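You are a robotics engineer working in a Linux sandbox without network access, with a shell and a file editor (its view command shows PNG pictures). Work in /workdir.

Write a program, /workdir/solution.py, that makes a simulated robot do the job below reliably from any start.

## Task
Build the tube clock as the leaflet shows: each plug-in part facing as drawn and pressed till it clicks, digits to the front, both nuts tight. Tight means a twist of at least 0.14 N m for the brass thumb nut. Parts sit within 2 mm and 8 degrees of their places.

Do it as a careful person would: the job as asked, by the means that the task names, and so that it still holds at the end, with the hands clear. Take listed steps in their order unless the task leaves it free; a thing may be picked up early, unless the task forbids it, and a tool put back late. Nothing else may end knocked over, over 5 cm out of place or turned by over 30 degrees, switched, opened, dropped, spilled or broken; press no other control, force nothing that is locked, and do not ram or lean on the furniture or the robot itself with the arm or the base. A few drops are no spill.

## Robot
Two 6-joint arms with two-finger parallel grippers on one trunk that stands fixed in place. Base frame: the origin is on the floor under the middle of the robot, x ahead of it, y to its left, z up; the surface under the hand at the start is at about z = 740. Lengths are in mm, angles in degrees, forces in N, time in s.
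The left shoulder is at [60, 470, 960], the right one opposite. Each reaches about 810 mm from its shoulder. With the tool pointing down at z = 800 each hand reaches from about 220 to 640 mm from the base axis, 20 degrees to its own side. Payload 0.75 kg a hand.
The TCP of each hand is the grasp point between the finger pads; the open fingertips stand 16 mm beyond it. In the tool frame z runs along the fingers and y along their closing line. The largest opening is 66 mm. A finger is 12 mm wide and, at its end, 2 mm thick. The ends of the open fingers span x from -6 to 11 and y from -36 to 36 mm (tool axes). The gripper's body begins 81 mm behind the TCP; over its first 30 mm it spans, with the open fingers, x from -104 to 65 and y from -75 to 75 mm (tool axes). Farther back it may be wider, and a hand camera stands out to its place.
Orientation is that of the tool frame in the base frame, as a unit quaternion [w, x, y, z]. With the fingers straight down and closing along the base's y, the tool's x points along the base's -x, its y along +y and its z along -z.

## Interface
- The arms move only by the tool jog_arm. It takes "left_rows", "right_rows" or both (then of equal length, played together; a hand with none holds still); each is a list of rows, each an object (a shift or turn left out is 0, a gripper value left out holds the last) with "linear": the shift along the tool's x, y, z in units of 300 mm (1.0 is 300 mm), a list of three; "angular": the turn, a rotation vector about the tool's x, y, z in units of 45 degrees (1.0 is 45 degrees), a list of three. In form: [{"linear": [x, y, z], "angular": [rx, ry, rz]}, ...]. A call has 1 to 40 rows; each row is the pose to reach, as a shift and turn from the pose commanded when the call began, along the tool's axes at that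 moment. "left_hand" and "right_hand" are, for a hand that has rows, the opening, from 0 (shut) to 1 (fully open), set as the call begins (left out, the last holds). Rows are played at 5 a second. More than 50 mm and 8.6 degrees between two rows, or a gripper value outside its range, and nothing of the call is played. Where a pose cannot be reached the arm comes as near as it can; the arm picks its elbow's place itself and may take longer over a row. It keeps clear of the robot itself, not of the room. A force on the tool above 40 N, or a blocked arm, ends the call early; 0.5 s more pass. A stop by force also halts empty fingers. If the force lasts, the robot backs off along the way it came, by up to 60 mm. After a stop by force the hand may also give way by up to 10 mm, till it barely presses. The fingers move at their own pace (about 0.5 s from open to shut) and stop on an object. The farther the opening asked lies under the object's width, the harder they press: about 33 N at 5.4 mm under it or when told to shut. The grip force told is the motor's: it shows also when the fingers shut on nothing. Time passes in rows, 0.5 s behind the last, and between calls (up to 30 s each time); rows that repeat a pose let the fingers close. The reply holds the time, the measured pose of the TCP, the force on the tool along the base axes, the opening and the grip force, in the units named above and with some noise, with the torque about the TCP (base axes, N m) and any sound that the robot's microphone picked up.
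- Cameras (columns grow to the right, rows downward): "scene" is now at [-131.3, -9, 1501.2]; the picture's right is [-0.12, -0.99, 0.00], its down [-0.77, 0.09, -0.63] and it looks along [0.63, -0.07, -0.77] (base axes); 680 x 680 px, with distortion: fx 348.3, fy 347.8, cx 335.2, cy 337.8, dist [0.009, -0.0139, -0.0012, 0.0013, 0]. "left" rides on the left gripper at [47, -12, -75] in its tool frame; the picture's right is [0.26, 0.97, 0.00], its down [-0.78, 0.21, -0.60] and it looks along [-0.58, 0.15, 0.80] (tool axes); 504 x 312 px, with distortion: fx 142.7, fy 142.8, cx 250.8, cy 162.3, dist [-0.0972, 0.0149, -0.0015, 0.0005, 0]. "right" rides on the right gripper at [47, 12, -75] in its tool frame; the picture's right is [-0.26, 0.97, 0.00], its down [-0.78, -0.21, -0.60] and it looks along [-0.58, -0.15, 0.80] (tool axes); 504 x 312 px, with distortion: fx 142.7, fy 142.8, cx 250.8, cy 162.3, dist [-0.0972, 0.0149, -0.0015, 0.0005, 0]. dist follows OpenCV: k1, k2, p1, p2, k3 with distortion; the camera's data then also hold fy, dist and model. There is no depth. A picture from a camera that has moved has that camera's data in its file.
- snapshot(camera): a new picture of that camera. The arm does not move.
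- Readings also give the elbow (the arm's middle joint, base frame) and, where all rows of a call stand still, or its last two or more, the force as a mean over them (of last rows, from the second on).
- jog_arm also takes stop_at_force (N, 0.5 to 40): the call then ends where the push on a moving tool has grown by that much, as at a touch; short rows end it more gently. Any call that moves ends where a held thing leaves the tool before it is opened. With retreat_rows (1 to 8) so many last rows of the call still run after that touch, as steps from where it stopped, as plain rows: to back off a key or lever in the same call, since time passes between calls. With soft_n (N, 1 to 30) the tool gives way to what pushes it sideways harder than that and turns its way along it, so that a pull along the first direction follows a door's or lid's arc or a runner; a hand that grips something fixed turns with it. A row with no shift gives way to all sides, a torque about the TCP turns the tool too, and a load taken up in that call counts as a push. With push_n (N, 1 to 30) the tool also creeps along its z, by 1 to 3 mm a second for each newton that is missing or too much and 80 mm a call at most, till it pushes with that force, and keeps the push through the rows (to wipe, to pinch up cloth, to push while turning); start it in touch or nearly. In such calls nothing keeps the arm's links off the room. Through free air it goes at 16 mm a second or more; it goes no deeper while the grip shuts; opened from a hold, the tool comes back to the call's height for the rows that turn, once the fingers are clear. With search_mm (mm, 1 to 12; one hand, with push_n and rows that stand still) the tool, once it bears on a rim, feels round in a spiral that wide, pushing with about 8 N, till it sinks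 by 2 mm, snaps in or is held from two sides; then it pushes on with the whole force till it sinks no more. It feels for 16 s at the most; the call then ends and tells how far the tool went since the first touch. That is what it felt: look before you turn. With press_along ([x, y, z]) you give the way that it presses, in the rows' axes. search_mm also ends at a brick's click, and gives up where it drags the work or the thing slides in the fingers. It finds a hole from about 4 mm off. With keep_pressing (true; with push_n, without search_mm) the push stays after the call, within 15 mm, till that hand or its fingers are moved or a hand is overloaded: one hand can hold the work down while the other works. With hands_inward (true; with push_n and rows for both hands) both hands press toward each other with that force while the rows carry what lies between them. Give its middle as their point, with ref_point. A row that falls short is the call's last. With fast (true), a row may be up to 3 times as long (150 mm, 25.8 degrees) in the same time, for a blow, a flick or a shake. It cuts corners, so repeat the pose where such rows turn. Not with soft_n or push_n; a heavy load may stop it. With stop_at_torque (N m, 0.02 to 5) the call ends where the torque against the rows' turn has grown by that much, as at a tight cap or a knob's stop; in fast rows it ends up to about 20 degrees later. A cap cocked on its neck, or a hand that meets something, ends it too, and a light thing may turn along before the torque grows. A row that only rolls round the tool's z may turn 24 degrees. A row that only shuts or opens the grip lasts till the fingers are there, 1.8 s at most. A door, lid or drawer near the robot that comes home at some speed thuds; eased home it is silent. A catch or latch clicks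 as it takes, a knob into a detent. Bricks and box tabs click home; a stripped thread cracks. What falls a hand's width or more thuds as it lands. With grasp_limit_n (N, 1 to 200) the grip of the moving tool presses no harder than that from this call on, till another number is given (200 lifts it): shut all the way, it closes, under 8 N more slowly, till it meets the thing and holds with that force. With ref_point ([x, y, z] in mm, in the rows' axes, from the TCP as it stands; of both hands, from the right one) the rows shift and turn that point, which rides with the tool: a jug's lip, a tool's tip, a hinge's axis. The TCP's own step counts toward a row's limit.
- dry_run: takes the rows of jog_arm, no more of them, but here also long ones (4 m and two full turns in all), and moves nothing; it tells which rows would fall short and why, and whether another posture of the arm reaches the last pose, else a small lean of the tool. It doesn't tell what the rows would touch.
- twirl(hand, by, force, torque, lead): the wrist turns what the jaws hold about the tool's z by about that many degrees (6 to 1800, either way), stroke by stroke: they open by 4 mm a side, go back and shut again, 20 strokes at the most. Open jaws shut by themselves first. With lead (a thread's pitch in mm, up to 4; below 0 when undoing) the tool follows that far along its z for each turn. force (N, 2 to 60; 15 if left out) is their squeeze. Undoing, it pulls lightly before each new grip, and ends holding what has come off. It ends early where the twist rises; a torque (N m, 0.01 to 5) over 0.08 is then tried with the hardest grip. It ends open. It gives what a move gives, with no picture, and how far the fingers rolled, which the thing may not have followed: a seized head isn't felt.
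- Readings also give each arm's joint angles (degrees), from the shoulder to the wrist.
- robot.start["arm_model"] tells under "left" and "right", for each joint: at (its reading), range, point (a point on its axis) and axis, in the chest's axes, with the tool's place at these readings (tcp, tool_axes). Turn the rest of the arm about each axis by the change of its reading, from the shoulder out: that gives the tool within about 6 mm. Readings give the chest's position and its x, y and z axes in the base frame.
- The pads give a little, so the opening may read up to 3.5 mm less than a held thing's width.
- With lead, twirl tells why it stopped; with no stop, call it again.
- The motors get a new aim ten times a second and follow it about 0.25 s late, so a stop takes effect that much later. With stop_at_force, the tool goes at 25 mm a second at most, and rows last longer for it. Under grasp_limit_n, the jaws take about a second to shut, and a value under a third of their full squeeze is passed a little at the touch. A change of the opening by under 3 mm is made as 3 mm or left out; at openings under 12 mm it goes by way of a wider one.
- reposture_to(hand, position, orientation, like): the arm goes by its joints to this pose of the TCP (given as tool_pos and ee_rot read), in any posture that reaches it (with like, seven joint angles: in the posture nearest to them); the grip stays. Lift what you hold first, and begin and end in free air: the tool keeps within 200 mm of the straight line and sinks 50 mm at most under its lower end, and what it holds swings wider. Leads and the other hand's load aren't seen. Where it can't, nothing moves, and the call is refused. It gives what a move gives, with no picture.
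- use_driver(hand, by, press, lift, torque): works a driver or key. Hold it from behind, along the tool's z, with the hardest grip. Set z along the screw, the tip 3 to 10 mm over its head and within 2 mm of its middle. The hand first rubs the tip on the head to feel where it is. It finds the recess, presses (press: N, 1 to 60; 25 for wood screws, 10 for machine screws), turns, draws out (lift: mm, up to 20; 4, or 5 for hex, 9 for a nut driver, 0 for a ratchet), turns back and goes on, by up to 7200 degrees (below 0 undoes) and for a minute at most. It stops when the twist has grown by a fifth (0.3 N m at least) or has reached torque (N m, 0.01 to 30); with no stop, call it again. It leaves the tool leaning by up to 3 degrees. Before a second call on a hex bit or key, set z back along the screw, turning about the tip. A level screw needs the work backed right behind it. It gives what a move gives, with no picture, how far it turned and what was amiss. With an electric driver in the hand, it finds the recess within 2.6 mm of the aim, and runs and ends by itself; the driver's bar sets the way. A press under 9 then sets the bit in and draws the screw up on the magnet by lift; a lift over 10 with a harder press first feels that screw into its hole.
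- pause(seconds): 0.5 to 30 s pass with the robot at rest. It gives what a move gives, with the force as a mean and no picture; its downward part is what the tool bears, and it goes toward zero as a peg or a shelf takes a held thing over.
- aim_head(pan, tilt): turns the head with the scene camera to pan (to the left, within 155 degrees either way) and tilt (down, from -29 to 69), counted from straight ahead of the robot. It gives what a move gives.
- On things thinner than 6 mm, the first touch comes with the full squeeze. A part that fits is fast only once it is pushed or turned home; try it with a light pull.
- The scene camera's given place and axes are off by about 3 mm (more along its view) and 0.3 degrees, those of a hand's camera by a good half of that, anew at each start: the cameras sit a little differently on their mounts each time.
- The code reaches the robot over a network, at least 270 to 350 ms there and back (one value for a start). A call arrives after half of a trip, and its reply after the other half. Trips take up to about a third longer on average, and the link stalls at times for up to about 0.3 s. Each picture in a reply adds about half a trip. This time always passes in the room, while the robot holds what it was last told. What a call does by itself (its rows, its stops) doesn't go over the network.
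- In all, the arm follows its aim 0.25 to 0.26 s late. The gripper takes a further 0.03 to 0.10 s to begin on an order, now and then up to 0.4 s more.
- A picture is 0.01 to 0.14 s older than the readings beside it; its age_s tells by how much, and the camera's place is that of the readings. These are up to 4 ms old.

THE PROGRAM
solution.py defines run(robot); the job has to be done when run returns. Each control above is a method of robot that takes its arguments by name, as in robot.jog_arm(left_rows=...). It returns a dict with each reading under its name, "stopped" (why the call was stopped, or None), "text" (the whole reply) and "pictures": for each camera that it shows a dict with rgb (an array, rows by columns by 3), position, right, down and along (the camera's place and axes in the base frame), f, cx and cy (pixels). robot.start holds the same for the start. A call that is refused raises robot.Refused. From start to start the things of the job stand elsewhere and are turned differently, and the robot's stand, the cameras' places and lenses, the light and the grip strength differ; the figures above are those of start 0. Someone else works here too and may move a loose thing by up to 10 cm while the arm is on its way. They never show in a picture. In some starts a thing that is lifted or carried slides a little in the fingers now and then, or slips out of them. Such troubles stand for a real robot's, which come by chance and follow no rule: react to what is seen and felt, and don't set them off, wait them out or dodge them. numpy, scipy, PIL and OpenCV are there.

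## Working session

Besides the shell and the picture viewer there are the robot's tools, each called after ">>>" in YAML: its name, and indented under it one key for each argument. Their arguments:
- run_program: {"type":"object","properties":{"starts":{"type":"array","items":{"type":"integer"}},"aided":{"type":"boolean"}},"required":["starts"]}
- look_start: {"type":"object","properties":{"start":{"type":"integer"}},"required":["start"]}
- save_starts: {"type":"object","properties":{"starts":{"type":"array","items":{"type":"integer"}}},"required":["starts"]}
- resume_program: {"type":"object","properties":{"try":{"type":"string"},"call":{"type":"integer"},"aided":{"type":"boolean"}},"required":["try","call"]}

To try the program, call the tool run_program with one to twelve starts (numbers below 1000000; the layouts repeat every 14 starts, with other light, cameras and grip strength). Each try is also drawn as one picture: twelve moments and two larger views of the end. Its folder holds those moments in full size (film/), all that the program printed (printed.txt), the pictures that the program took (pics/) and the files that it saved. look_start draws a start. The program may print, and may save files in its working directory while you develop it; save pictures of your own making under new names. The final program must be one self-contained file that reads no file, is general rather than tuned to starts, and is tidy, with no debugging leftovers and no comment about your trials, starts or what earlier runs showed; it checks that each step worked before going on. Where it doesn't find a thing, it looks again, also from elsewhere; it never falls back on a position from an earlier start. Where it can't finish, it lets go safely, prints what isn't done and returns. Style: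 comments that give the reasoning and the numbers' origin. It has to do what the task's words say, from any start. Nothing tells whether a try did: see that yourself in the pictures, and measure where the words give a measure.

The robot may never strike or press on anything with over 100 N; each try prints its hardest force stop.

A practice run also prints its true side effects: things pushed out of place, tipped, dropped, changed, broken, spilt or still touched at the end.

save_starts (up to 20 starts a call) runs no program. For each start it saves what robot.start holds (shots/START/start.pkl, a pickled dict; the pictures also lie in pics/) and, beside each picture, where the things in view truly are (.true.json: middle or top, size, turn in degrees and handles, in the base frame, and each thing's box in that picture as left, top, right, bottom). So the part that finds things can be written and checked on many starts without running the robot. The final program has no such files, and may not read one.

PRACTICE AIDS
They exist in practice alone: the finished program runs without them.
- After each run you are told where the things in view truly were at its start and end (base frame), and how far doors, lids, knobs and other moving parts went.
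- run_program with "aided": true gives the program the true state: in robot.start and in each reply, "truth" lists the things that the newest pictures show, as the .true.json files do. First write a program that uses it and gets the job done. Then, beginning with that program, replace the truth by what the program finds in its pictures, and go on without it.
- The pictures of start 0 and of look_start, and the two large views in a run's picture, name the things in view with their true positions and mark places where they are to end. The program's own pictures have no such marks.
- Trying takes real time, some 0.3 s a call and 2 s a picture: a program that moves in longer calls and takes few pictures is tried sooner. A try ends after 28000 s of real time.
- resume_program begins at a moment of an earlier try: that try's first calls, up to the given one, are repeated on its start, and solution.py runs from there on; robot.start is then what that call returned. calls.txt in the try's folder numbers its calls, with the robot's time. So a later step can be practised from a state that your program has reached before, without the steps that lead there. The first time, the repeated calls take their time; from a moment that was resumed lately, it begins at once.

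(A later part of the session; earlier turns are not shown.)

```bash
cd /workdir; cat src/30_things.py src/40_look.py
```

```text
PAINTS = {
    "walnut": (105, 72, 55), "board": (58, 82, 62), "ring": (235, 230, 220), "ring wall": (150, 160, 150),
    "black": (38, 38, 40), "red": (165, 55, 45), "blue": (50, 80, 165), "yellow": (235, 200, 50),
    "silver": (205, 205, 205), "brass": (185, 145, 50), "gold": (205, 165, 70), "pads": (85, 100, 62),
    "hole": (15, 15, 15), "beech": (215, 180, 130), "navy": (30, 35, 80), "white": (235, 235, 235),
    "lead": (220, 215, 205), "legs": (110, 110, 110), "print": (90, 90, 90), "grey": (60, 60, 62),
    "walnut rim": (105, 72, 55), "orange": (190, 105, 50), "mica": (200, 190, 175),
    "stripe": (230, 220, 200), "screen": (50, 48, 52), "disc": (130, 125, 115), "copper": (190, 105, 55),
    "glass": (150, 125, 95), "shade": (45, 38, 28), "bore": (120, 90, 55),
}

FINGER = [np.array(points, float) for points in (
    [(0, 0, 17), (9, 0.4, 18), (9.1, 2.5, 16), (16.4, 18, -20), (13, 3, -26), (22, 25, -44),
     (20, 5.5, -69), (-25, 35, -55), (-28, 8.5, -71)],
    [(20, 11.5, -33), (24, 8, -42), (22, 9, -56), (14, 33, -33), (26, 33, -44), (22.5, 28, -56),
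     (-20, 10, -60), (-18, 34, -71)],
    [(-2, 30, -52), (17, 29, -52), (14, 12, -85), (14, 34, -87), (-30, 12, -85), (-30, 45, -85),
     (-27, 10, -55)])]
FINGER_EDGES = [(np.array([(-3.2, 0.84, 10), (-14.0, 3.78, -20)]), (-1, 0)),
                (np.array([(9.94, 4.24, 12), (13.97, 12.92, -8)]), (0, -1))]


TABLE = 740.0
# How far a thing that stands on the table may be from its height and from upright (mm and degrees).
ON_TABLE = (0.5, 0.1, 0.1)
BOARD, SOCKET_RIM, RING_TOP, STUD_TOP = 16.7, 20.2, 24.0, 52.2
RING_Y, ROW_Y, STUD_X, STUD_Y = -14.0, 17.05, 98.0, 4.0
RINGS = (-74.0, -48.0, -13.0, 13.0, 48.0, 74.0)


def base_model():
    solids = [Solid((0, 0, 109.5, 34.55), 1.9, 13.8, "walnut rim", "walnut"),
              Solid((0, 0, 108.6, 33.65), 13.8, 14.4, "walnut", "walnut rim"), Solid((0, 0, 105, 30.8), 14.4, BOARD, "board")]
    for x in RINGS:
        at = (x, RING_Y)
        solids += [Solid((*at, 11.95), RING_TOP - 0.3, RING_TOP, "ring", holes=[(*at, 10.1)]),
                   Solid((*at, 11.95), BOARD, RING_TOP - 0.3, "ring", "ring wall", [(*at, 10.1)], "ring"),
                   Solid((*at, 10.2), BOARD, 22.5, "lead", "ring wall", [(*at, 8.5)]),
                   Solid((*at, 5.8), BOARD, BOARD + 0.1, "pads", holes=[(*at, 4.2)])]
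    for x, inside, paint in ((-55, (18.65, 8.45), "black"), (-2, (15.7, 9.65), "red"),
                             (40, (10.7, 9.65), "blue"), (70, (6.75,), "black")):
        solids.append(Solid((x, ROW_Y, *np.add(inside, 1.6)), BOARD, SOCKET_RIM, paint, holes=[(x, ROW_Y, *inside)]))
    solids += [Solid(mark, BOARD, BOARD + 0.1, paint) for mark, paint in (
        ((-69, ROW_Y, 2.8), "white"), ((-8.9, ROW_Y, 6.2, 6.2), "yellow"), ((37.6, ROW_Y, 6.2), "silver"))]
    for side in (1, -1):
        stud = (side * STUD_X, STUD_Y, 2.1)
        solids += [Solid(stud, BOARD, 43, "brass"), Solid(stud, 43, STUD_TOP, "gold")]
    return solids


BASE = base_model()
CHIP = [Solid((0, 0, 18, 6.7), 1.7, 7.9, "black"), Solid((0, 0, 18, 7.85), 0.2, 5.2, "legs", holes=[(0, 0, 30, 6.65)]),
        Solid((-14.8, 0, 2.55), 7.9, 8, "white"), Solid((3.15, 0, 11.9, 2.3), 7.9, 8, "print")]
RED = [Solid((0, 0, 15, 9), 0, 5, "black"), Solid((0, 0, 15, 9), 5, 6.9, "red"),
       Solid((-7.25, 0, 6.3, 6.45), 6.9, 14.6, "yellow"), Solid((8.1, 0, 4.4), 6.9, 15.7, "navy"),
       Solid((8.1, 0, 3.85), 15.7, 15.8, "silver")]
BLUE = [Solid((0, 0, 10, 9), 0, 5.2, "black"), Solid((0, 0, 10, 9), 5.2, 7, "blue"),
        Solid((-2.55, 0, 6.3), 7, 10.9, "silver"), Solid((7.4, 0, 1.85, 4.8), 7, 9.3, "grey")]
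BUZZER = [Solid((0, 0, 6), 0, 11.9, "black"), Solid((0, 0, 5.5), 11.9, 12, "white")]
SLEEVE = [Solid((0, 0, 7), 0, 19, "grey", "black", [(0, 0, 3.1)], "hole"), Solid((0, 0, 3.2), 0, 3, "hole")]
NUT = [Solid((0, 0, 10.4), 3.5, 12.3, "brass"), Solid((0, 0, 7), 0.1, 3.5, "brass"),
       Solid((0, 0, 2.6), 12.3, 12.4, "hole"), Solid((0, 0, 3.3), 0, 0.1, "hole")]
PLATE = [Solid((0, 0, 108, 29), 0, 2.8, "gold", holes=[(x, RING_Y, 10.5) for x in RINGS]
               + [(side * STUD_X, STUD_Y, 2.55) for side in (1, -1)])]
RESTING_PLATE = PLATE + [Solid((0, 0, 104, 26), -1, -0.1, "shade")] + [
    Solid((side * 74, RING_Y, 6, 12), -1, 0, "beech") for side in (1, -1)]

TUBE = [Solid((0, 0, 8.9), 11, 19.1, "glass", "black"), Solid((0, -8.9, 1.35, 0.2), 11, 18.7, "stripe"),
        Solid((0, 0, 7.7), 23.5, 24.1, "disc"), Solid((0, 2.4, 6.35, 0.4), 25.7, 53.4, "screen"),
        Solid((0, 33.8, 5.05), 1.5, 2.3, "copper", holes=[(0, 33.8, 4.55)], frame=pose(axes=turn(X * 90))),
        Solid((0, 44.5, 4.0), 1.5, 2.3, "copper", holes=[(0, 44.5, 3.5)], frame=pose(axes=turn(X * 90))),
        Solid((0, 0, 7.6), 54.2, 54.8, "mica")]
LOOSE_TUBE = [Solid((0, 0, 8.9), 0, 11, "black")] + TUBE
GLASS = Solid((0, 0, 9.5), 20, 66, "glass")
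TABLE_GREY = 145.0
HOLES = [(x, y) for y in (-26, 26) for x in (-46, 0, 46)]
RACK_FLOOR, RACK_TOP = 5.0, 16.0
RACK = [Solid((0, 0, 68, 46), RACK_FLOOR, RACK_TOP, "beech", holes=[(x, y, 9.5) for x, y in HOLES], inner="bore"),
        Solid((0, 0, 68, 46), 0, RACK_FLOOR, "bore", "beech")]
TUBE_SKETCH = [TUBE[0], Solid((0, 0, 5), 24, 54, "screen"), TUBE[-1]]
FULL_RACK = RACK + [solid.moved(x, y, RACK_FLOOR) for x, y in HOLES for solid in TUBE_SKETCH]


class Kind:
    """A kind of thing.  size is (half length, half width, height) or (radius, height); it is sought at
    turns step apart, looks the same after period, and lies rest above the table."""

    def __init__(self, name, solids, size, step=360, period=360, rest=0.0, sketch=None, part=None):
        self.name, self.solids, self.size, self.rest = name, solids, size, rest
        self.part, self.fallen = part or name, part is not None
        self.turns, self.sketch = np.arange(0, period, step), sketch or solids
        self.large, self.round = size[0] > 30, step == 360
        # The points of its foot that must meet their places, and the model of what shows of it in a hand or rack.
        self.feet = np.array([(side * STUD_X, STUD_Y, 0) for side in (1, -1)] if self.large else [(0, 0, 0)])
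        self.visible = TUBE if name == "tube" else solids

    def toppled(self, roll, spin=0, step=20):
        """The part rolled over about x, as a kind of its own.  On its side, its top points along -y."""
        axes = turn(X * roll) @ turn(Z * spin)
        length, width, height = np.abs(axes) @ (self.size[0], self.size[-2], self.size[-1] / 2)
        solids = [solid.placed(pose(Z * height, axes) @ pose(-Z * self.size[-1] / 2)) for solid in self.solids]
        if roll == 180:
            return Kind("upturned " + self.name, solids, self.size, 360 / len(self.turns), part=self.name)
        return Kind("fallen " + self.name, solids, (length, width, 2 * height), step, part=self.name)


KINDS = {kind.name: kind for kind in (
    Kind("base", BASE, (110, 35, 17), 6, sketch=BASE[:3] + BASE[3:27:4] + BASE[31:34]),
    Kind("rack", FULL_RACK, (68, 46, 17), 10, 180), Kind("plate", PLATE, (108, 29, 3), 6, rest=12.0, sketch=RESTING_PLATE),
    Kind("chip", CHIP, (18, 8, 8), 18), Kind("red module", RED, (15, 9, 16), 20),
    Kind("blue module", BLUE, (10, 9, 11), 30), Kind("buzzer", BUZZER, (6, 12)), Kind("sleeve", SLEEVE, (7, 19)),
    Kind("nut", NUT, (10.5, 13)), Kind("tube", LOOSE_TUBE, (9.5, 67), 15))}
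# The ways in which each small part can come to rest.  A sleeve is the same at both ends.
LIES = {name: [KINDS[name]] + [KINDS[name].toppled(*lie) for lie in lies] for name, lies in (
    ("chip", [(180,), (90, 0), (90, 180)]), ("red module", [(180,), (90, 0), (90, 180), (90, 90), (90, 270)]),
    ("blue module", [(180,), (90, 0), (90, 180), (90, 90), (90, 270)]), ("buzzer", [(180,), (90,)]),
    ("sleeve", [(90,)]), ("nut", [(180,), (90,)]), ("tube", [(90, spin, 12) for spin in (0, 90, 180, 270)]))}

# Heights above the table of a seated part's foot, of the sockets' rims and of the studs' tops, as felt.
SEATED, RIM, STUD = 18.0, 21.0, 49.0
PLATE_SEAT, PLATE_TOP, NUT_SEAT, NUT_LOOSE = 36.5, 39.5, 39.6, 44.3
PLATE_FRONT = Solid((0, -21.9, 108, 7.5), PLATE_SEAT, PLATE_TOP, "gold")
# The leaflet's steps in their order: what goes on, and its places on the base.
STEPS = [("chip", [(-55, ROW_Y, SEATED)]), ("red module", [(-2, ROW_Y, SEATED)]),
         ("blue module", [(40, ROW_Y, SEATED)]), ("buzzer", [(70, ROW_Y, SEATED)]),
         ("sleeve", [(side * STUD_X, STUD_Y, SEATED) for side in (-1, 1)]), ("plate", [(0, -0.4, PLATE_SEAT)]),
         ("nut", [(side * STUD_X, STUD_Y, NUT_SEAT) for side in (-1, 1)]),
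         ("tube", [(x, RING_Y, SEATED) for x in RINGS])]
PLUGS = [name for name, _ in STEPS[:4]]

def finger_points(points, opening, sign):
    return (points + (0, opening / 2, 0)) * (1, sign, 1)


def finger_mask(lens, mount, opening):
    """The pixels of a hand's picture that its own fingers and body fill."""
    mask = np.zeros((lens.height, lens.width), np.uint8)
    steps = np.linspace(0, 1, 6, endpoint=False)[:, None]
    for piece in FINGER:
        for sign in (1, -1):
            points = carry(inv(mount), finger_points(piece, opening, sign))
            points[:, 2] = np.maximum(points[:, 2], 2)
            flat = (points[:, :2] / points[:, 2:]).astype(np.float32)
            hull = points[cv2.convexHull(flat, returnPoints=False)[:, 0]][:, None]
            rim = (hull * (1 - steps) + np.roll(hull, -1, 0) * steps).reshape(-1, 3)
            cv2.fillPoly(mask, [np.round(lens.pixels(rim) * 8).astype(np.int32)], 1, shift=3)
    mask[int(0.86 * lens.height):] = 1
    return grow(mask, 2)


def stencil(shot, solids, frame, soft):
    """The model as this picture would show it under even light: its window, its cover and its colours."""
    seen = inv(shot.camera) @ frame
    left, top, right, bottom = window = shot.lens.window(carry(seen, corners_of(solids)), 5)
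    if min(right - left, bottom - top) < 6:
        return window, np.zeros((1, 1), np.float32), None
    label, _, faces = draw(solids, seen, shot.lens, window)
    colours = np.vstack([np.zeros((1, 3), np.float32), nominal(faces)])[label].mean(0)
    return window, (label > 0).mean(0, dtype=np.float32), blur(colours, np.hypot(soft, shot.lens.blur))


def sums(image, window, reach, weights):
    """The sum of the picture times the weights, for each shift of the window by up to reach rows and columns."""
    rows, columns = np.broadcast_to(np.ceil(reach).astype(int), 2)
    left, top, right, bottom = np.add(window, (-columns, -rows, columns, rows))
    height, width = image.shape[:2]
    part = cv2.copyMakeBorder(image[max(top, 0):bottom, max(left, 0):right], max(-top, 0), max(bottom - height, 0),
                              max(-left, 0), max(right - width, 0), cv2.BORDER_CONSTANT)
    return cv2.matchTemplate(part, weights.astype(np.float32), cv2.TM_CCORR)


def best_shift(shot, frame, window, body, scores):
    """The best score, and the pose moved on its own level to where that was."""
    row, column = np.subtract(np.unravel_index(scores.argmax(), scores.shape), np.floor_divide(scores.shape, 2))
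    rows, columns = np.nonzero(body)
    middle = np.array([window[0] + columns.mean(), window[1] + rows.mean()])
    before, after = shot.on_level([middle, middle + (column, row)], frame[2, 3] + 8)
    return float(scores.max()), shifted(frame, after - before)


def slide(shot, solids, frame, reach, soft=1.0):
    """Finds a thing by the pattern within its outline, up to reach pixels from frame."""
    window, body, colours = stencil(shot, solids, frame, soft)
    if body.sum() < 8:
        return 0.0, frame
    drawn = colours + (1 - blur(body, np.hypot(soft, shot.lens.blur)))[..., None] * shot.usual_colour(window)
    drawn = (drawn - Match.spread(drawn, body, 4 + soft)) * body[..., None]
    image, energy = shot.detail(soft)
    scale = np.sqrt((sums(energy, window, reach, body) + 20 * body.sum()) * (drawn ** 2).sum() + 1e-6)
    return best_shift(shot, frame, window, body, sums(image, window, reach, drawn) / scale)


def spot(shot, solids, frame, reach, soft=0.6):
    """Finds a small thing by how it stands out from the table, up to reach pixels from frame.

    The score is the share of the contrast there that the model explains in its own colours.
    """
    window, body, colours = stencil(shot, solids, frame, soft)
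    if body.sum() < 4:
        return 0.0, frame
    body = blur(body, np.hypot(soft, shot.lens.blur))
    near = np.minimum(8 * blur(body, 2.0), 1)
    free, ground, contrast, products = shot.contrast(np.sqrt(body.sum()), soft)

    def total(image, weights):
        return sums(image, window, reach, weights)

    # With the picture as ground * (1 - body) + gain * colours, all terms of the squared error are sums.
    energy = total(products[0], near)
    bare = energy + 2 * total(products[1], body) + total(products[2], body ** 2)
    overlap = total(contrast, colours) + total(ground, colours * body[..., None])
    own = total(free, (colours ** 2).sum(-1)) + 1e-3
    light = total(ground, np.dstack([near / 3] * 3)) / (total(free, near) + 1e-3) / TABLE_GREY
    gain = np.clip(overlap / own, 0.7 * light, 1.4 * light)
    error = bare - 2 * gain * overlap + gain ** 2 * own
    return best_shift(shot, frame, window, body > 0.1, (energy - error) / (energy + 40 * near.sum()))


def from_above(shot, middle, span, grain):
    """A part of the table as a camera in the same place would show it looking straight down, grain mm to the pixel."""
    eye, corner = shot.camera[:3, 3], middle[:2] + span
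    size = np.ceil(2 * np.asarray(span) / grain).astype(int)
    lens = Lens({"rgb": np.empty(size), "f": (eye[2] - TABLE) / grain,
                 "cx": (corner[1] - eye[1]) / grain, "cy": (corner[0] - eye[0]) / grain})
    camera = pose(eye, np.array([-Y, -X, -Z]).T)
    at = shot.pixels(carry(camera, np.dstack([lens.flat, np.ones(size)]))).astype(np.float32)
    hidden = cv2.remap(shot.hidden.astype(np.uint8), at, None, cv2.INTER_NEAREST, borderValue=1) > 0
    return Shot(cv2.remap(blur(shot.image, 0.7), at, None, cv2.INTER_LINEAR), lens, camera, hidden)


def standing_out(shot, middle):
    """By how many grey levels each spot of a small part's size differs from the table round it."""
    size = 18 * shot.lens.focus[0] / norm(middle - shot.camera[:3, 3])
    return blur(np.linalg.norm(shot.contrast(size, 0.6)[2], axis=-1), size / 4)


def specks(shot, middle, span, fixtures=None):
    """Places on the table within span of middle where something small stands out, the plainest first.

    The parts stand out by 45 grey levels or more, and the table's grain by under 25.  fixtures is a picture of what
    stood out before and is no part.
    """
    strength = standing_out(shot, middle)
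    rows, columns = np.nonzero((strength == cv2.dilate(strength, np.ones((5, 5)))) & (strength > 26))
    places, strength = shot.on_level(np.c_[columns, rows], TABLE + 6), strength[rows, columns]
    good = (carry(inv(shot.camera), places)[:, 2] > 0) & (np.abs(places - middle)[:, :2] < span).all(1)
    if fixtures is not None:
        good &= map_coordinates(fixtures.image, fixtures.pixels(places).T[::-1], order=1) < 0.6 * strength
    return places[good][np.argsort(-strength[good])] - Z * 6


def distinct(found, kind, count):
    """The best few of a list of (score, pose) that are not the same find twice."""
    best = []
    for score, frame in sorted(found, key=first_of, reverse=True):
        if len(best) < count and all(apart(frame, other) > max(14, kind.size[-2])
                                     or (kind.large and frame[:2, 0] @ other[:2, 0] < 0) for _, other in best):
            best.append((score, frame))
    return best


def search_large(shot, kind, sketch, middle, span):
    """The likeliest poses of a large thing within span (x and y) of middle, at any turn, as (score, pose)."""
    above, found = from_above(shot, middle, np.add(span, 120), 3.5), []
    # Tall things lean away from the camera, so the model is drawn anew for each 320 mm of the table's width.
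    strips = int(span[1] / 160) + 1
    for y in middle[1] + span[1] * ((2 * np.arange(strips) + 1) / strips - 1):
        reach = np.array([span[0], span[1] / strips]) / 3.5
        found += [slide(above, sketch, level(middle[0], y, TABLE + kind.rest, yaw), reach) for yaw in kind.turns]
    return distinct(found, kind, 3)


def search_small(shot, kind, places):
    """The likeliest poses of a small thing within 10 mm of these places, at any turn, as (score, pose)."""
    return distinct([spot(shot, kind.solids, level(*place, yaw), 10 * shot.lens.focus[0] / norm(place - shot.camera[:3, 3]))
                     for place in places for yaw in kind.turns], kind, 6)


def merit(match, solids):
    """How well a small thing fits, on the mean with free colours and with its own; 0 where it is far too bright or dark."""
    plain = Match(match.shot, solids, match.frame, 1.2, stiff=1e5)
    if min(match.shown, plain.shown) < 0.3:
        return 0.0
    light = match.shot.usual_colour((0, 0, None, match.shot.lens.height * 2 // 3)).mean() / TABLE_GREY
    own = (plain.shares[..., 1:] @ nominal(plain.faces)).mean(-1).sum() / plain.body.sum()
    # Sheen adds up to 70 grey levels, also to what is black.
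    return (match.score + plain.score) / 2 if 0.3 < plain.gain / light < 1.6 + 70 / own else 0.0


def recognise(shot, kind, frame, span, turns, known=True):
    """The best (merit, pose) of a small thing seen from near by, within span of frame and about at one of these turns.

    Near-square parts fit fairly well a quarter turn round, so each quarter is tried in full.  Sheen can make a dark
    part stand out less than the hand's shadow does, so a known pose is also tried as it is and by its pattern.
    """
    scale, quarters = shot.lens.focus[0] / norm(frame[:3, 3] - shot.camera[:3, 3]), {}
    for yaw in turns:
        found = spot(shot, kind.solids, frame @ level(0, 0, 0, yaw), span * scale)
        quarters.setdefault(round(yaw / 90) % 4, []).append(found)
    starts = [max(quarter, key=first_of)[1] for quarter in quarters.values()]
    if known:
        patterns = [slide(shot, kind.solids, frame @ level(0, 0, 0, 90 * quarter), 8 * scale) for quarter in quarters]
        starts += [frame] + [found for _, found in sorted(patterns, key=first_of)[-2:]]
    matches = [fit(shot, kind.solids, start, (4, 4, *ON_TABLE, 0.01 if kind.round else 10), (2, 1, 0)) for start in starts]
    return max(((merit(match, kind.solids), upright(match.frame, frame[2, 3])) for match in matches), key=first_of)


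def same_place(before, after, inside):
    """Whether the pattern that a picture has in the inside pixels lies within a pixel of there in a later one."""
    rows, columns = np.nonzero(inside)
    if len(rows) < 10:
        return False
    left, top, right, bottom = window = columns.min(), rows.min(), columns.max() + 1, rows.max() + 1
    first, second = (blur(np.log(image + 25), 0.6) - blur(np.log(image + 25), 2.6) for image in (before, after))
    weights = inside[top:bottom, left:right]
    pattern = (first[top:bottom, left:right] - first[inside].mean(0)) * weights[..., None]
    scale = np.sqrt(sums((second ** 2).sum(-1), window, 3, weights) * (pattern ** 2).sum() + 1e-6)
    scores = cv2.resize(sums(second, window, 3, pattern) / scale, None, fx=9, fy=9, interpolation=cv2.INTER_CUBIC)
    shift = np.subtract(np.unravel_index(scores.argmax(), scores.shape), np.floor_divide(scores.shape, 2)) / 9
    return scores.max() > 0.3 and norm(shift) < 0.9


def stripe_angle(shot, frame):
    """How far round a tube's foot its stripe lies from the front of frame; None where no stripe stands out."""
    angles = np.arange(-50, 50.1, 0.5)
    ring = np.radians(angles)
    points = [np.c_[8.9 * np.sin(ring), -8.9 * np.cos(ring), np.full(len(ring), z)] for z in np.arange(8, 16, 0.5)]
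    at = shot.pixels(carry(frame, points))[..., ::-1].transpose(2, 0, 1)
    rows = map_coordinates(shot.image.mean(2), at)[map_coordinates(shot.hidden * 1.0, at, order=1).max(1) < 0.05]
    if len(rows) < 3:
        return None
    # The stripe is 17 degrees wide, so each place is compared with those 18 degrees to either side.
    rise = blur(np.median(rows[:, 36:-36] - (rows[:, :-72] + rows[:, 72:]) / 2, 0)[None], 6)[0]
    return float(angles[36 + rise.argmax()]) if rise.max() > 4 else None


def find_mount(lens, grey, mount):
    """Shifts a camera's mount until the open fingers' straight edges fall where the picture shows them."""
    grey, given = blur(grey, 0.7), mount
    for reach in (7, 4, 2.5):
        steps, rows, misses = np.arange(-reach, reach, 0.1), [np.eye(3) * 0.2], [0.2 * gap(given, mount)[:3]]
        for (tip, root), outside in FINGER_EDGES:
            for sign in (1, -1):
                points = finger_points(np.linspace(tip, root, 14), WIDEST, sign)
                at, *others = (lens.pixels(carry(inv(shifted(mount, by)), points)) for by in (0 * X, X, Y, Z))
                across = (at[-1] - at[0])[::-1] * (1, -1) / norm(at[-1] - at[0])
                across *= np.sign(across @ (np.multiply(outside, (sign, 1))))
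                spots = at[:, None] + steps[:, None] * across
                beyond, before = (map_coordinates(grey, (spots + k * across).T[::-1]).T for k in (0.7, -0.7))
                rise = beyond - before
                found = (rise.max(1) > 8) & (rise.argmax(1) % (len(steps) - 1) > 0)
                if found.sum() > 5:
                    for half in np.array_split(np.flatnonzero(found), 2):
                        rows.append([[(other - at)[half].mean(0) @ across for other in others]])
                        misses.append([np.median(steps[rise.argmax(1)[half]])])
        mount = shifted(mount, np.linalg.lstsq(np.vstack(rows), np.concatenate(misses), rcond=None)[0])
    return mount
```

```bash
cd /workdir; cat src/50_arm.py src/55_room.py src/60_calib.py
```

```text
# ----------------------------------------------------------------------------
# The arms.
# ----------------------------------------------------------------------------

# Link lengths as robot.start["arm_model"] gives them.
UPPER_ARM, FOREARM, HAND = np.array([59.55, 0.0, 300.0]), 300.0, 199.7
TOOL_DOWN = np.diag([-1.0, 1.0, -1.0])
WIDEST = 66.0
# The joints' ranges from the same model, less a few degrees; the wrist is kept bent, off its singular line.
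LOWEST, HIGHEST = np.array([-120.0, -60, 14, -110, 6, -170]), np.array([120.0, 68, 150, 110, 122, 170])
# Friction: a joint stays put until its order leads by SLACK degrees, and then stops within SCATTER.
SLACK = np.array([0.11, 0.8, 0.32, 0.2, 0.12, 0.12])
SCATTER = np.array([0.06, 0.07, 0.11, 0.1, 0.14, 0.14])
# N m for each degree by which an order leads its joint, from force readings against a fixed stop.
STIFFNESS = np.array([1.6, 4.6, 4.0, 1.0, 2.1, 0.25])
SHOULDER, WRIST = np.eye(6)[[1, 5]]


def quaternion_axes(quaternion):
    w, x, y, z = quaternion
    return Rotation.from_quat([x, y, z, w]).as_matrix()


def heading_vector(heading):
    return turn(Z * heading)[:, 0]


def heading_of(vector):
    return float(np.degrees(np.arctan2(vector[1], vector[0])))


def pointing(heading, lean=0.0, toward=None):
    """Tool axes with the camera on the near side as one looks along heading, and the fingers
    leaning from straight down toward that heading or another one."""
    way = heading_vector(heading if toward is None else toward)
    return turn(np.cross(way, Z) * lean) @ turn(Z * heading) @ TOOL_DOWN


def camera_pose(picture):
    left, _, right = np.linalg.svd(np.stack([picture["right"], picture["down"], picture["along"]], 1))
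    return pose(picture["position"], left @ right)


class Kinematics:
    """An arm's six joints, counted about the base's z or y when all stand at 0."""

    def __init__(self, shoulder):
        self.shoulder = np.asarray(shoulder, float)

    def chain(self, joints):
        """The tool's pose and its Jacobian (mm and degrees for a degree)."""
        axes, place, lines = np.eye(3), self.shoulder, []
        for angle, axis, link in zip(joints, (Z, Y, Y, Z, Y, Z), (0 * Z, UPPER_ARM, FOREARM * Z, 0 * Z, 0 * Z, HAND * Z)):
            lines.append((axes @ axis, place))
            axes = axes @ turn(axis * angle)
            place = place + axes @ link
        directions, points = np.array(lines).transpose(1, 0, 2)
        return pose(place, axes), np.c_[np.radians(np.cross(directions, place - points)), directions].T

    def forward(self, joints):
        return self.chain(joints)[0]

    def inverse(self, tool):
        """The joints for a pose with the elbow up and the wrist bent down, or None beyond reach."""
        wrist = tool[:3, 3] - HAND * tool[:3, 2] - self.shoulder
        out, far, upper = np.hypot(*wrist[:2]), norm(wrist), norm(UPPER_ARM)
        cosine = (upper ** 2 + far ** 2 - FOREARM ** 2) / (2 * upper * far)
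        if abs(cosine) >= 1:
            return None
        waist = np.degrees(np.arctan2(wrist[1], wrist[0]))
        first = np.arctan2(out, wrist[2]) - np.arccos(cosine)
        second = np.degrees(np.arctan2(out - upper * np.sin(first), wrist[2] - upper * np.cos(first)))
        shoulder = np.degrees(first - np.arctan2(UPPER_ARM[0], UPPER_ARM[2]))
        rest = (turn(Z * waist) @ turn(Y * second)).T @ tool[:3, :3]
        roll, bend, spin = np.degrees([np.arctan2(rest[1, 2], rest[0, 2]), np.arccos(np.clip(rest[2, 2], -1, 1)),
                                       np.arctan2(rest[2, 1], -rest[2, 0])])
        return np.array([waist, shoulder, second - shoulder, roll, bend, spin])


class Arm(Kinematics):
    """An arm with its camera.  Poses are those of the real fingers, not the ones that the motors tell."""

    def __init__(self, link, side):
        start = link.robot.start
        super().__init__(np.add(start["chest position"], start["arm_model"][side]["point"][1]))
        self.link, self.side = link, side
        self.signs = np.ones(6) if side == "right" else np.array([-1.0, 1, 1, -1, 1, -1])
        self.offsets, self.stand, self.bend = np.zeros(6), np.zeros(3), np.eye(4)
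        self.read(start)
        self.order = self.joints.copy()
        self.sag, self.slack = np.zeros(6), SLACK.copy()
        self.unsure = np.array([np.diag([0.3, 0.2 * slack]) ** 2 for slack in SLACK])
        self.lens = Lens(start["pictures"][side])
        self.told_mount = inv(self.forward(self.joints)) @ camera_pose(start["pictures"][side])
        self.mount = self.told_mount.copy()
        self.brightest = np.zeros((self.lens.height, self.lens.width), np.float32)
        self.views, self.parked = [], False
        # What the hand holds and by which grip, its pose in the tool's frame and the picture that told so,
        # whether it has met anything since, and whether the robot has told of its loss.
        self.held = self.grasp = self.hold = self.glimpse = None
        self.pushed = self.emptied = False
        link.arms.append(self)

    def read(self, reply):
        """The joint readings are rounded to 0.1 degrees, a millimetre at the tool; the pose sharpens them."""
        joints = np.delete(reply[self.side + "_joint angles"], 2) * self.signs
        told = pose(reply[self.side + "_tool_pos"], quaternion_axes(reply[self.side + "_ee_rot"]))
        tool, jacobian = self.chain(joints)
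        weights = 1 / np.array([0.1, 0.1, 0.1, 0.05, 0.05, 0.05])
        rows = np.vstack([jacobian * weights[:, None], np.eye(6) / 0.04])
        self.joints = joints + np.linalg.lstsq(rows, np.r_[gap(told, tool) * weights, np.zeros(6)], rcond=None)[0]
        self.force = np.array(reply[self.side + "_wrist_force"], float)
        self.torque = np.array(reply[self.side + "_torque"], float)
        self.opening = float(reply[self.side + "_opening"])

    def tool_at(self, joints):
        return shifted(self.forward(joints + self.offsets), self.stand) @ self.bend

    @property
    def tool(self):
        return self.tool_at(self.joints)

    def solve(self, tool):
        joints = self.inverse(shifted(tool, -self.stand) @ inv(self.bend))
        return None if joints is None else joints - self.offsets

    def joints_for(self, tool):
        joints = self.solve(tool)
        if joints is None:
            raise Trouble(f"a pose is beyond the {self.side} arm's reach")
        return joints

    def leeway(self, tool):
        """By how many degrees the joints stay inside their ranges at this pose; below 0 it is out of reach."""
        joints = self.solve(tool)
        return -90.0 if joints is None else float(np.minimum(joints - LOWEST, HIGHEST - joints).min())

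    def outward(self, point):
        return heading_of(point - self.shoulder)

    def play(self, orders, **options):
        """Sends a list of joint orders as rows.  Gives the last reply."""
        steps, last, self.parked = [], self.order, False
        for order in orders:
            step = gap(self.forward(order), self.forward(last))
            count = int(max(norm(step[:3]) / 44, norm(step[3:]) / 7.8)) + 1
            steps += [last + (order - last) * (k + 1) / count for k in range(count)]
            last = order
        for first in range(0, len(steps), 40):
            part, back = steps[first:first + 40], inv(self.forward(self.order))
            moves = [back @ self.forward(order) for order in part]
            rows = [{"linear": (move[:3, 3] / 300).tolist(), "angular": (turn_of(move) / 45).tolist()} for move in moves]
            reply = self.link.call("jog_arm", **{self.side + "_rows": rows}, **options)
            self.order = part[-1]
            # After a stop the robot takes the measured pose as its order.
            if reply["stopped"] or "out of reach" in reply["text"]:
                self.order = self.joints.copy()
                self.emptied = self.emptied or "left the tool" in str(reply["stopped"])
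                reply["short"] = True
                break
        return reply

    def follow(self, path, hold=2, free=True, **options):
        """Takes the joints along a path, each led by its slack, and then eases them.

        Only a move through free air tells anything about sag and slack.
        """
        orders, last, way = [], self.joints, np.zeros(6)
        start = self.joints
        for joints in path:
            moving = np.abs(joints - last) > SCATTER / 2
            way = np.where(moving, np.sign(joints - last), way)
            last = np.where(moving, joints, last)
            orders.append(joints + self.sag + way * self.slack)
        reply = self.play(orders + orders[-1:] * hold + [path[-1] + self.sag], **options)
        if "force on the tool" in str(reply["stopped"]):
            raise Trouble(f"the {self.side} hand has met something")
        if free and "short" not in reply:
            self.learn(path[-1] - self.joints, way, np.abs(path[-1] - start).max())
        return reply

    def learn(self, short, way, travel):
        """A Kalman step for each joint's sag and slack, from how far it fell short."""
        for k in range(6):
            self.unsure[k] += np.diag([0.015 + 0.01 * min(travel, 30), 0.001 * min(travel, 30)]) ** 2
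            if way[k]:
                effect = np.array([1.0, way[k]])
                gain = self.unsure[k] @ effect / (effect @ self.unsure[k] @ effect + SCATTER[k] ** 2)
                self.sag[k] += gain[0] * short[k]
                self.slack[k] = np.clip(self.slack[k] + gain[1] * short[k], SLACK[k] / 2, SLACK[k] * 2)
                self.unsure[k] -= np.outer(gain, effect @ self.unsure[k])

    def line(self, target, pace=30.0, first=None):
        """Joint positions along the straight way to a pose."""
        first = self.joints if first is None else first
        start, goal = self.tool_at(first), self.joints_for(target)
        spin = goal[5] - first[5]
        step = gap(target @ pose(axes=turn(-Z * spin)), start)
        count = int(max(norm(step[:3]) / pace, norm(step[3:]) / 5, abs(spin) / 6.5)) + 1
        path = []
        for k in range(1, count):
            joints = self.solve(nudged(start, step * k / count) @ pose(axes=turn(Z * spin * k / count)))
            even = first + (goal - first) * k / count
            if joints is None or (np.minimum(joints - LOWEST, HIGHEST - joints)[:5] < 0).any():
                joints = even
            joints[5] = even[5] + wrap(joints[5] - even[5])
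            path.append(joints)
        return path + [goal]

    def move(self, *targets, pace=30.0, **options):
        path = [self.joints]
        for target in targets:
            path += self.line(target, pace, path[-1])
        return self.follow(path[1:], **options)

    def settle(self, target, within=0.6, tries=4, height=0.5):
        """Moves to a pose again and again until the readings have the fingers there; height is that error's weight."""
        for _ in range(tries):
            miss = gap(target, self.tool)
            if norm(miss[:3] * (1, 1, height)) < within and norm(miss[3:]) < 0.7:
                break
            self.move(target, pace=12)

    def lead(self, force, torque=(0, 0, 0)):
        """By how much the orders must lead the joints for the tool to exert this force and torque."""
        jacobian = self.chain(self.joints)[1]
        return (np.degrees(force) @ jacobian[:3] / 1000 + np.asarray(torque) @ jacobian[3:]) / STIFFNESS

    def press(self, force, at=(0, 0, 0), rows=6, **options):
        """Builds up a force at a point of the tool.  A plain order to go down would push sideways too, half as hard."""
        lead = self.lead(force, np.cross(self.tool[:3, :3] @ at, force) / 1000)
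        lead += np.clip(lead, -self.slack, self.slack) * 0.7
        start, end = self.order, self.joints + self.sag + lead
        ramp = [start + (end - start) * (k + 1) / rows for k in range(rows)]
        return self.play(ramp + [end] * 3, **options)

    def dipped(self, joints, by):
        """The joints with the tool let down so far by the shoulder alone."""
        return joints + SHOULDER * by / -self.chain(joints)[1][2, 1]

    def dip(self, by):
        """Lets the tool down with only one joint moving, which strays half as far as a straight move does."""
        end = self.order + SHOULDER * (self.dipped(self.joints, by) + self.sag + self.slack - self.order)
        return self.play([self.order + (end - self.order) * share for share in (0.5, 0.7, 0.85, 1, 1, 1)])

    def ease(self):
        """Takes all push off the tool, so that it does not spring aside when it comes free."""
        rest = self.joints + self.sag
        return self.play([(self.order + rest) / 2] + [rest] * 3)

    def grip(self, opening, **options):
        return self.play([self.order] * 3, **{self.side + "_hand": opening / WIDEST}, **options)

    def look(self):
        picture = self.link.call("snapshot", camera=self.side)["pictures"][self.side]
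        if self.opening > WIDEST - 0.5:
            self.brightest = np.maximum(self.brightest, picture["rgb"].mean(2, dtype=np.float32))
        return Shot(picture["rgb"], self.lens, self.tool @ self.mount, finger_mask(self.lens, self.mount, self.opening))


class Link:
    """The way to the robot.  latched tells whether the last sound was a part clicking home, not one coming free."""

    def __init__(self, robot):
        self.robot, self.arms, self.latched = robot, [], False

    def call(self, name, **arguments):
        reply = getattr(self.robot, name)(**arguments)
        heard = str(reply.get("heard"))
        if "snap" in heard or "pop" in heard:
            self.latched = heard.rfind("snap") > heard.rfind("pop")
        if "left_tool_pos" in reply:
            for arm in self.arms:
                arm.read(reply)
        return reply

# ----------------------------------------------------------------------------
# Keeping clear.  The hand is a cloud of points and each thing an upright box.
# ----------------------------------------------------------------------------


def box_points(low, high, spacing):
    """Points on the faces of a box."""
    lines = [np.linspace(a, b, int((b - a) / spacing) + 2) for a, b in zip(low, high)]
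    grid = np.stack(np.meshgrid(*lines), -1).reshape(-1, 3)
    return grid[((grid == low) | (grid == high)).any(1)]


# The body as the robot's description gives it, drawn on to the wrist, and the camera's housing.
BODY_POINTS = np.vstack([box_points((-104, -75, -111), (65, 75, -81), 20), box_points((-50, -50, -230), (65, 50, -111), 30),
                         [(x, y, z) for x, z in ((31, -88), (47, -75), (63, -62), (77, -81)) for y in (-35, -12, 12, 35)]])
# One finger, from its 2 mm end back to the slide: the corners of its section at each depth.
FINGER_POINTS = np.array([(x, y, z) for z in (16, 12, 8, 3, -3, -10, -20, -32, -45, -60)
                          for x in np.linspace(-2 - 0.36 * (16 - z), 10 + 0.2 * (16 - z), 4)
                          for y in (0.1 * (16 - z), 2.5 + 0.44 * (16 - z))])


def hand_points(opening):
    return np.vstack([finger_points(FINGER_POINTS, opening, 1), finger_points(FINGER_POINTS, opening, -1), BODY_POINTS])


def room_around(points, boxes):
    """The least distance from points to boxes, each the pose of its foot and a size as in Kind."""
    least = np.inf
    for frame, size in boxes:
        at = np.abs(carry(inv(frame), points) - Z * size[-1] / 2)
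        out = at - (*size[:2], size[2] / 2) if len(size) == 3 else np.c_[np.hypot(*at.T[:2]) - size[0], at[:, 2] - size[1] / 2]
        least = min(least, (np.linalg.norm(np.maximum(out, 0), axis=1) + np.minimum(out.max(1), 0)).min())
    return float(least)


def room_ahead(points):
    """How far points are from the leaflets, which stand along the mats' far edge and lean back by some 20 degrees."""
    return float((690 + 0.35 * (points[:, 2] - TABLE) - points[:, 0]).min())


def raised(arm, tool, by):
    """The pose so much higher, drawn in toward the shoulder as far as the arm's reach asks."""
    for back in range(0, 200, 5):
        higher = shifted(tool, Z * by - heading_vector(arm.outward(tool[:3, 3])) * back)
        if arm.leeway(higher) > 0:
            return higher
    return tool


def travel(arm, target, boxes, load=None, margin=22.0):
    """Takes the hand to a pose by the lowest way that keeps it and its load (points in the tool's frame) clear.

    The margin is twice what the soft joints sag on a long move.
    """
    points = hand_points(arm.opening) if load is None else np.vstack([hand_points(arm.opening), load])

    def room(tool):
        cloud = carry(tool, points)
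        return min(room_around(cloud, boxes), cloud[:, 2].min() - TABLE)

    start, best = arm.tool, None
    lower = min(start[2, 3], target[2, 3])
    for rise in range(0, 281, 20):
        ends = [raised(arm, tool, max(lower + rise - tool[2, 3], 0)) for tool in (start, target)]
        least = min(room(arm.tool_at(joints)) for joints in [arm.solve(ends[0])] + arm.line(ends[1], 20, arm.solve(ends[0]))
                    if joints is not None)
        if best is None or least > best[0] + 1:
            best = least, ends
        if least > margin:
            break
    over_start, over_target = best[1]
    if norm(gap(over_start, start)) > 1:
        reply = arm.move(over_start, over_target)
    else:
        reply = arm.move(over_target)
    if norm(gap(over_target, target)) > 1 and not reply["stopped"]:
        reply = arm.move(target, pace=20)
    return reply


def view_pose(arm, point, distance, spin=0.0, lean=0.0, toward=0.0):
    """A tool pose that has the point in the free upper half of the hand's picture.

    spin and toward count from the line that leads out from the shoulder.  The tool leans out
    farther where the arm would not reach otherwise.
    """
    out = arm.outward(point)
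    sight = np.array([-0.12, -np.sign(arm.mount[1, 3]) * 0.08, 1.0])
    for more in range(0, 60, 4):
        axes = turn(np.cross(heading_vector(out), Z) * more) @ pointing(out + spin, lean, out + toward)
        tool = pose(point - axes @ (sight * distance + arm.mount[:3, 3]), axes)
        if arm.leeway(tool) > 2:
            return tool
    return None


def calibrate(arms, anchors):
    """Finds the joints' zero errors from views of the base, which stands flat on the table.

    Each view is (joints, the base as the camera saw it, its information matrix, the number of the
    place where the base stood).  anchors holds a guess (x, y, yaw) for each place; better ones come back.
    """
    arms = [arm for arm in arms if arm.views]
    count = 14 * len(arms)
    # The robot's description allows for some degrees at the joints, and 6 mm or so in the head camera's guess.
    doubts = np.r_[np.tile([1.5, 1.5, 1.5, 3, 3, 3, 1, 1, 1, 0.2, 0.2, 0.2, 4, 4], len(arms)), np.tile([6, 6, 1], len(anchors))]
    guess = np.r_[np.zeros(count), np.ravel(anchors)]
    floor = np.diag([0.4, 0.4, 0.4, 0.3, 0.3, 0.1]) ** 2
    views = [(arm, joints, seen, np.linalg.inv(np.linalg.cholesky(4 * np.linalg.inv(sure) + floor)), place)
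             for arm in arms for joints, seen, sure, place in arm.views]

    def misses(scaled):
        values = guess + scaled * doubts
        for arm, own in zip(arms, values[:count].reshape(-1, 14)):
            arm.offsets, arm.bend, arm.stand = own[:6], pose(own[6:9], turn(own[9:12])), np.r_[own[12:], 0]
        stood = [level(x, y, TABLE, yaw) for x, y, yaw in values[count:].reshape(-1, 3)]
        return np.concatenate([white @ gap(arm.tool_at(joints) @ arm.mount @ seen, stood[place])
                               for arm, joints, seen, white, place in views] + [scaled])

    scaled = least_squares(misses, np.zeros(len(guess)), loss="soft_l1", f_scale=2, max_nfev=15).x
    misses(scaled)
    return (guess + scaled * doubts)[count:].reshape(-1, 3)


def find_blur(shot, solids, frame):
    """Cameras differ in sharpness; this keeps the blur with which the drawing fits best."""
    scores = {}
    for shot.lens.blur in (0.45, 0.55, 0.65, 0.8, 1.0, 1.25):
        match = Match(shot, solids, frame)
        scores[shot.lens.blur] = ((match.image - match.drawn) ** 2 * match.weight[..., None]).sum() / match.weight.sum()
    shot.lens.blur = min(scores, key=scores.get)
```

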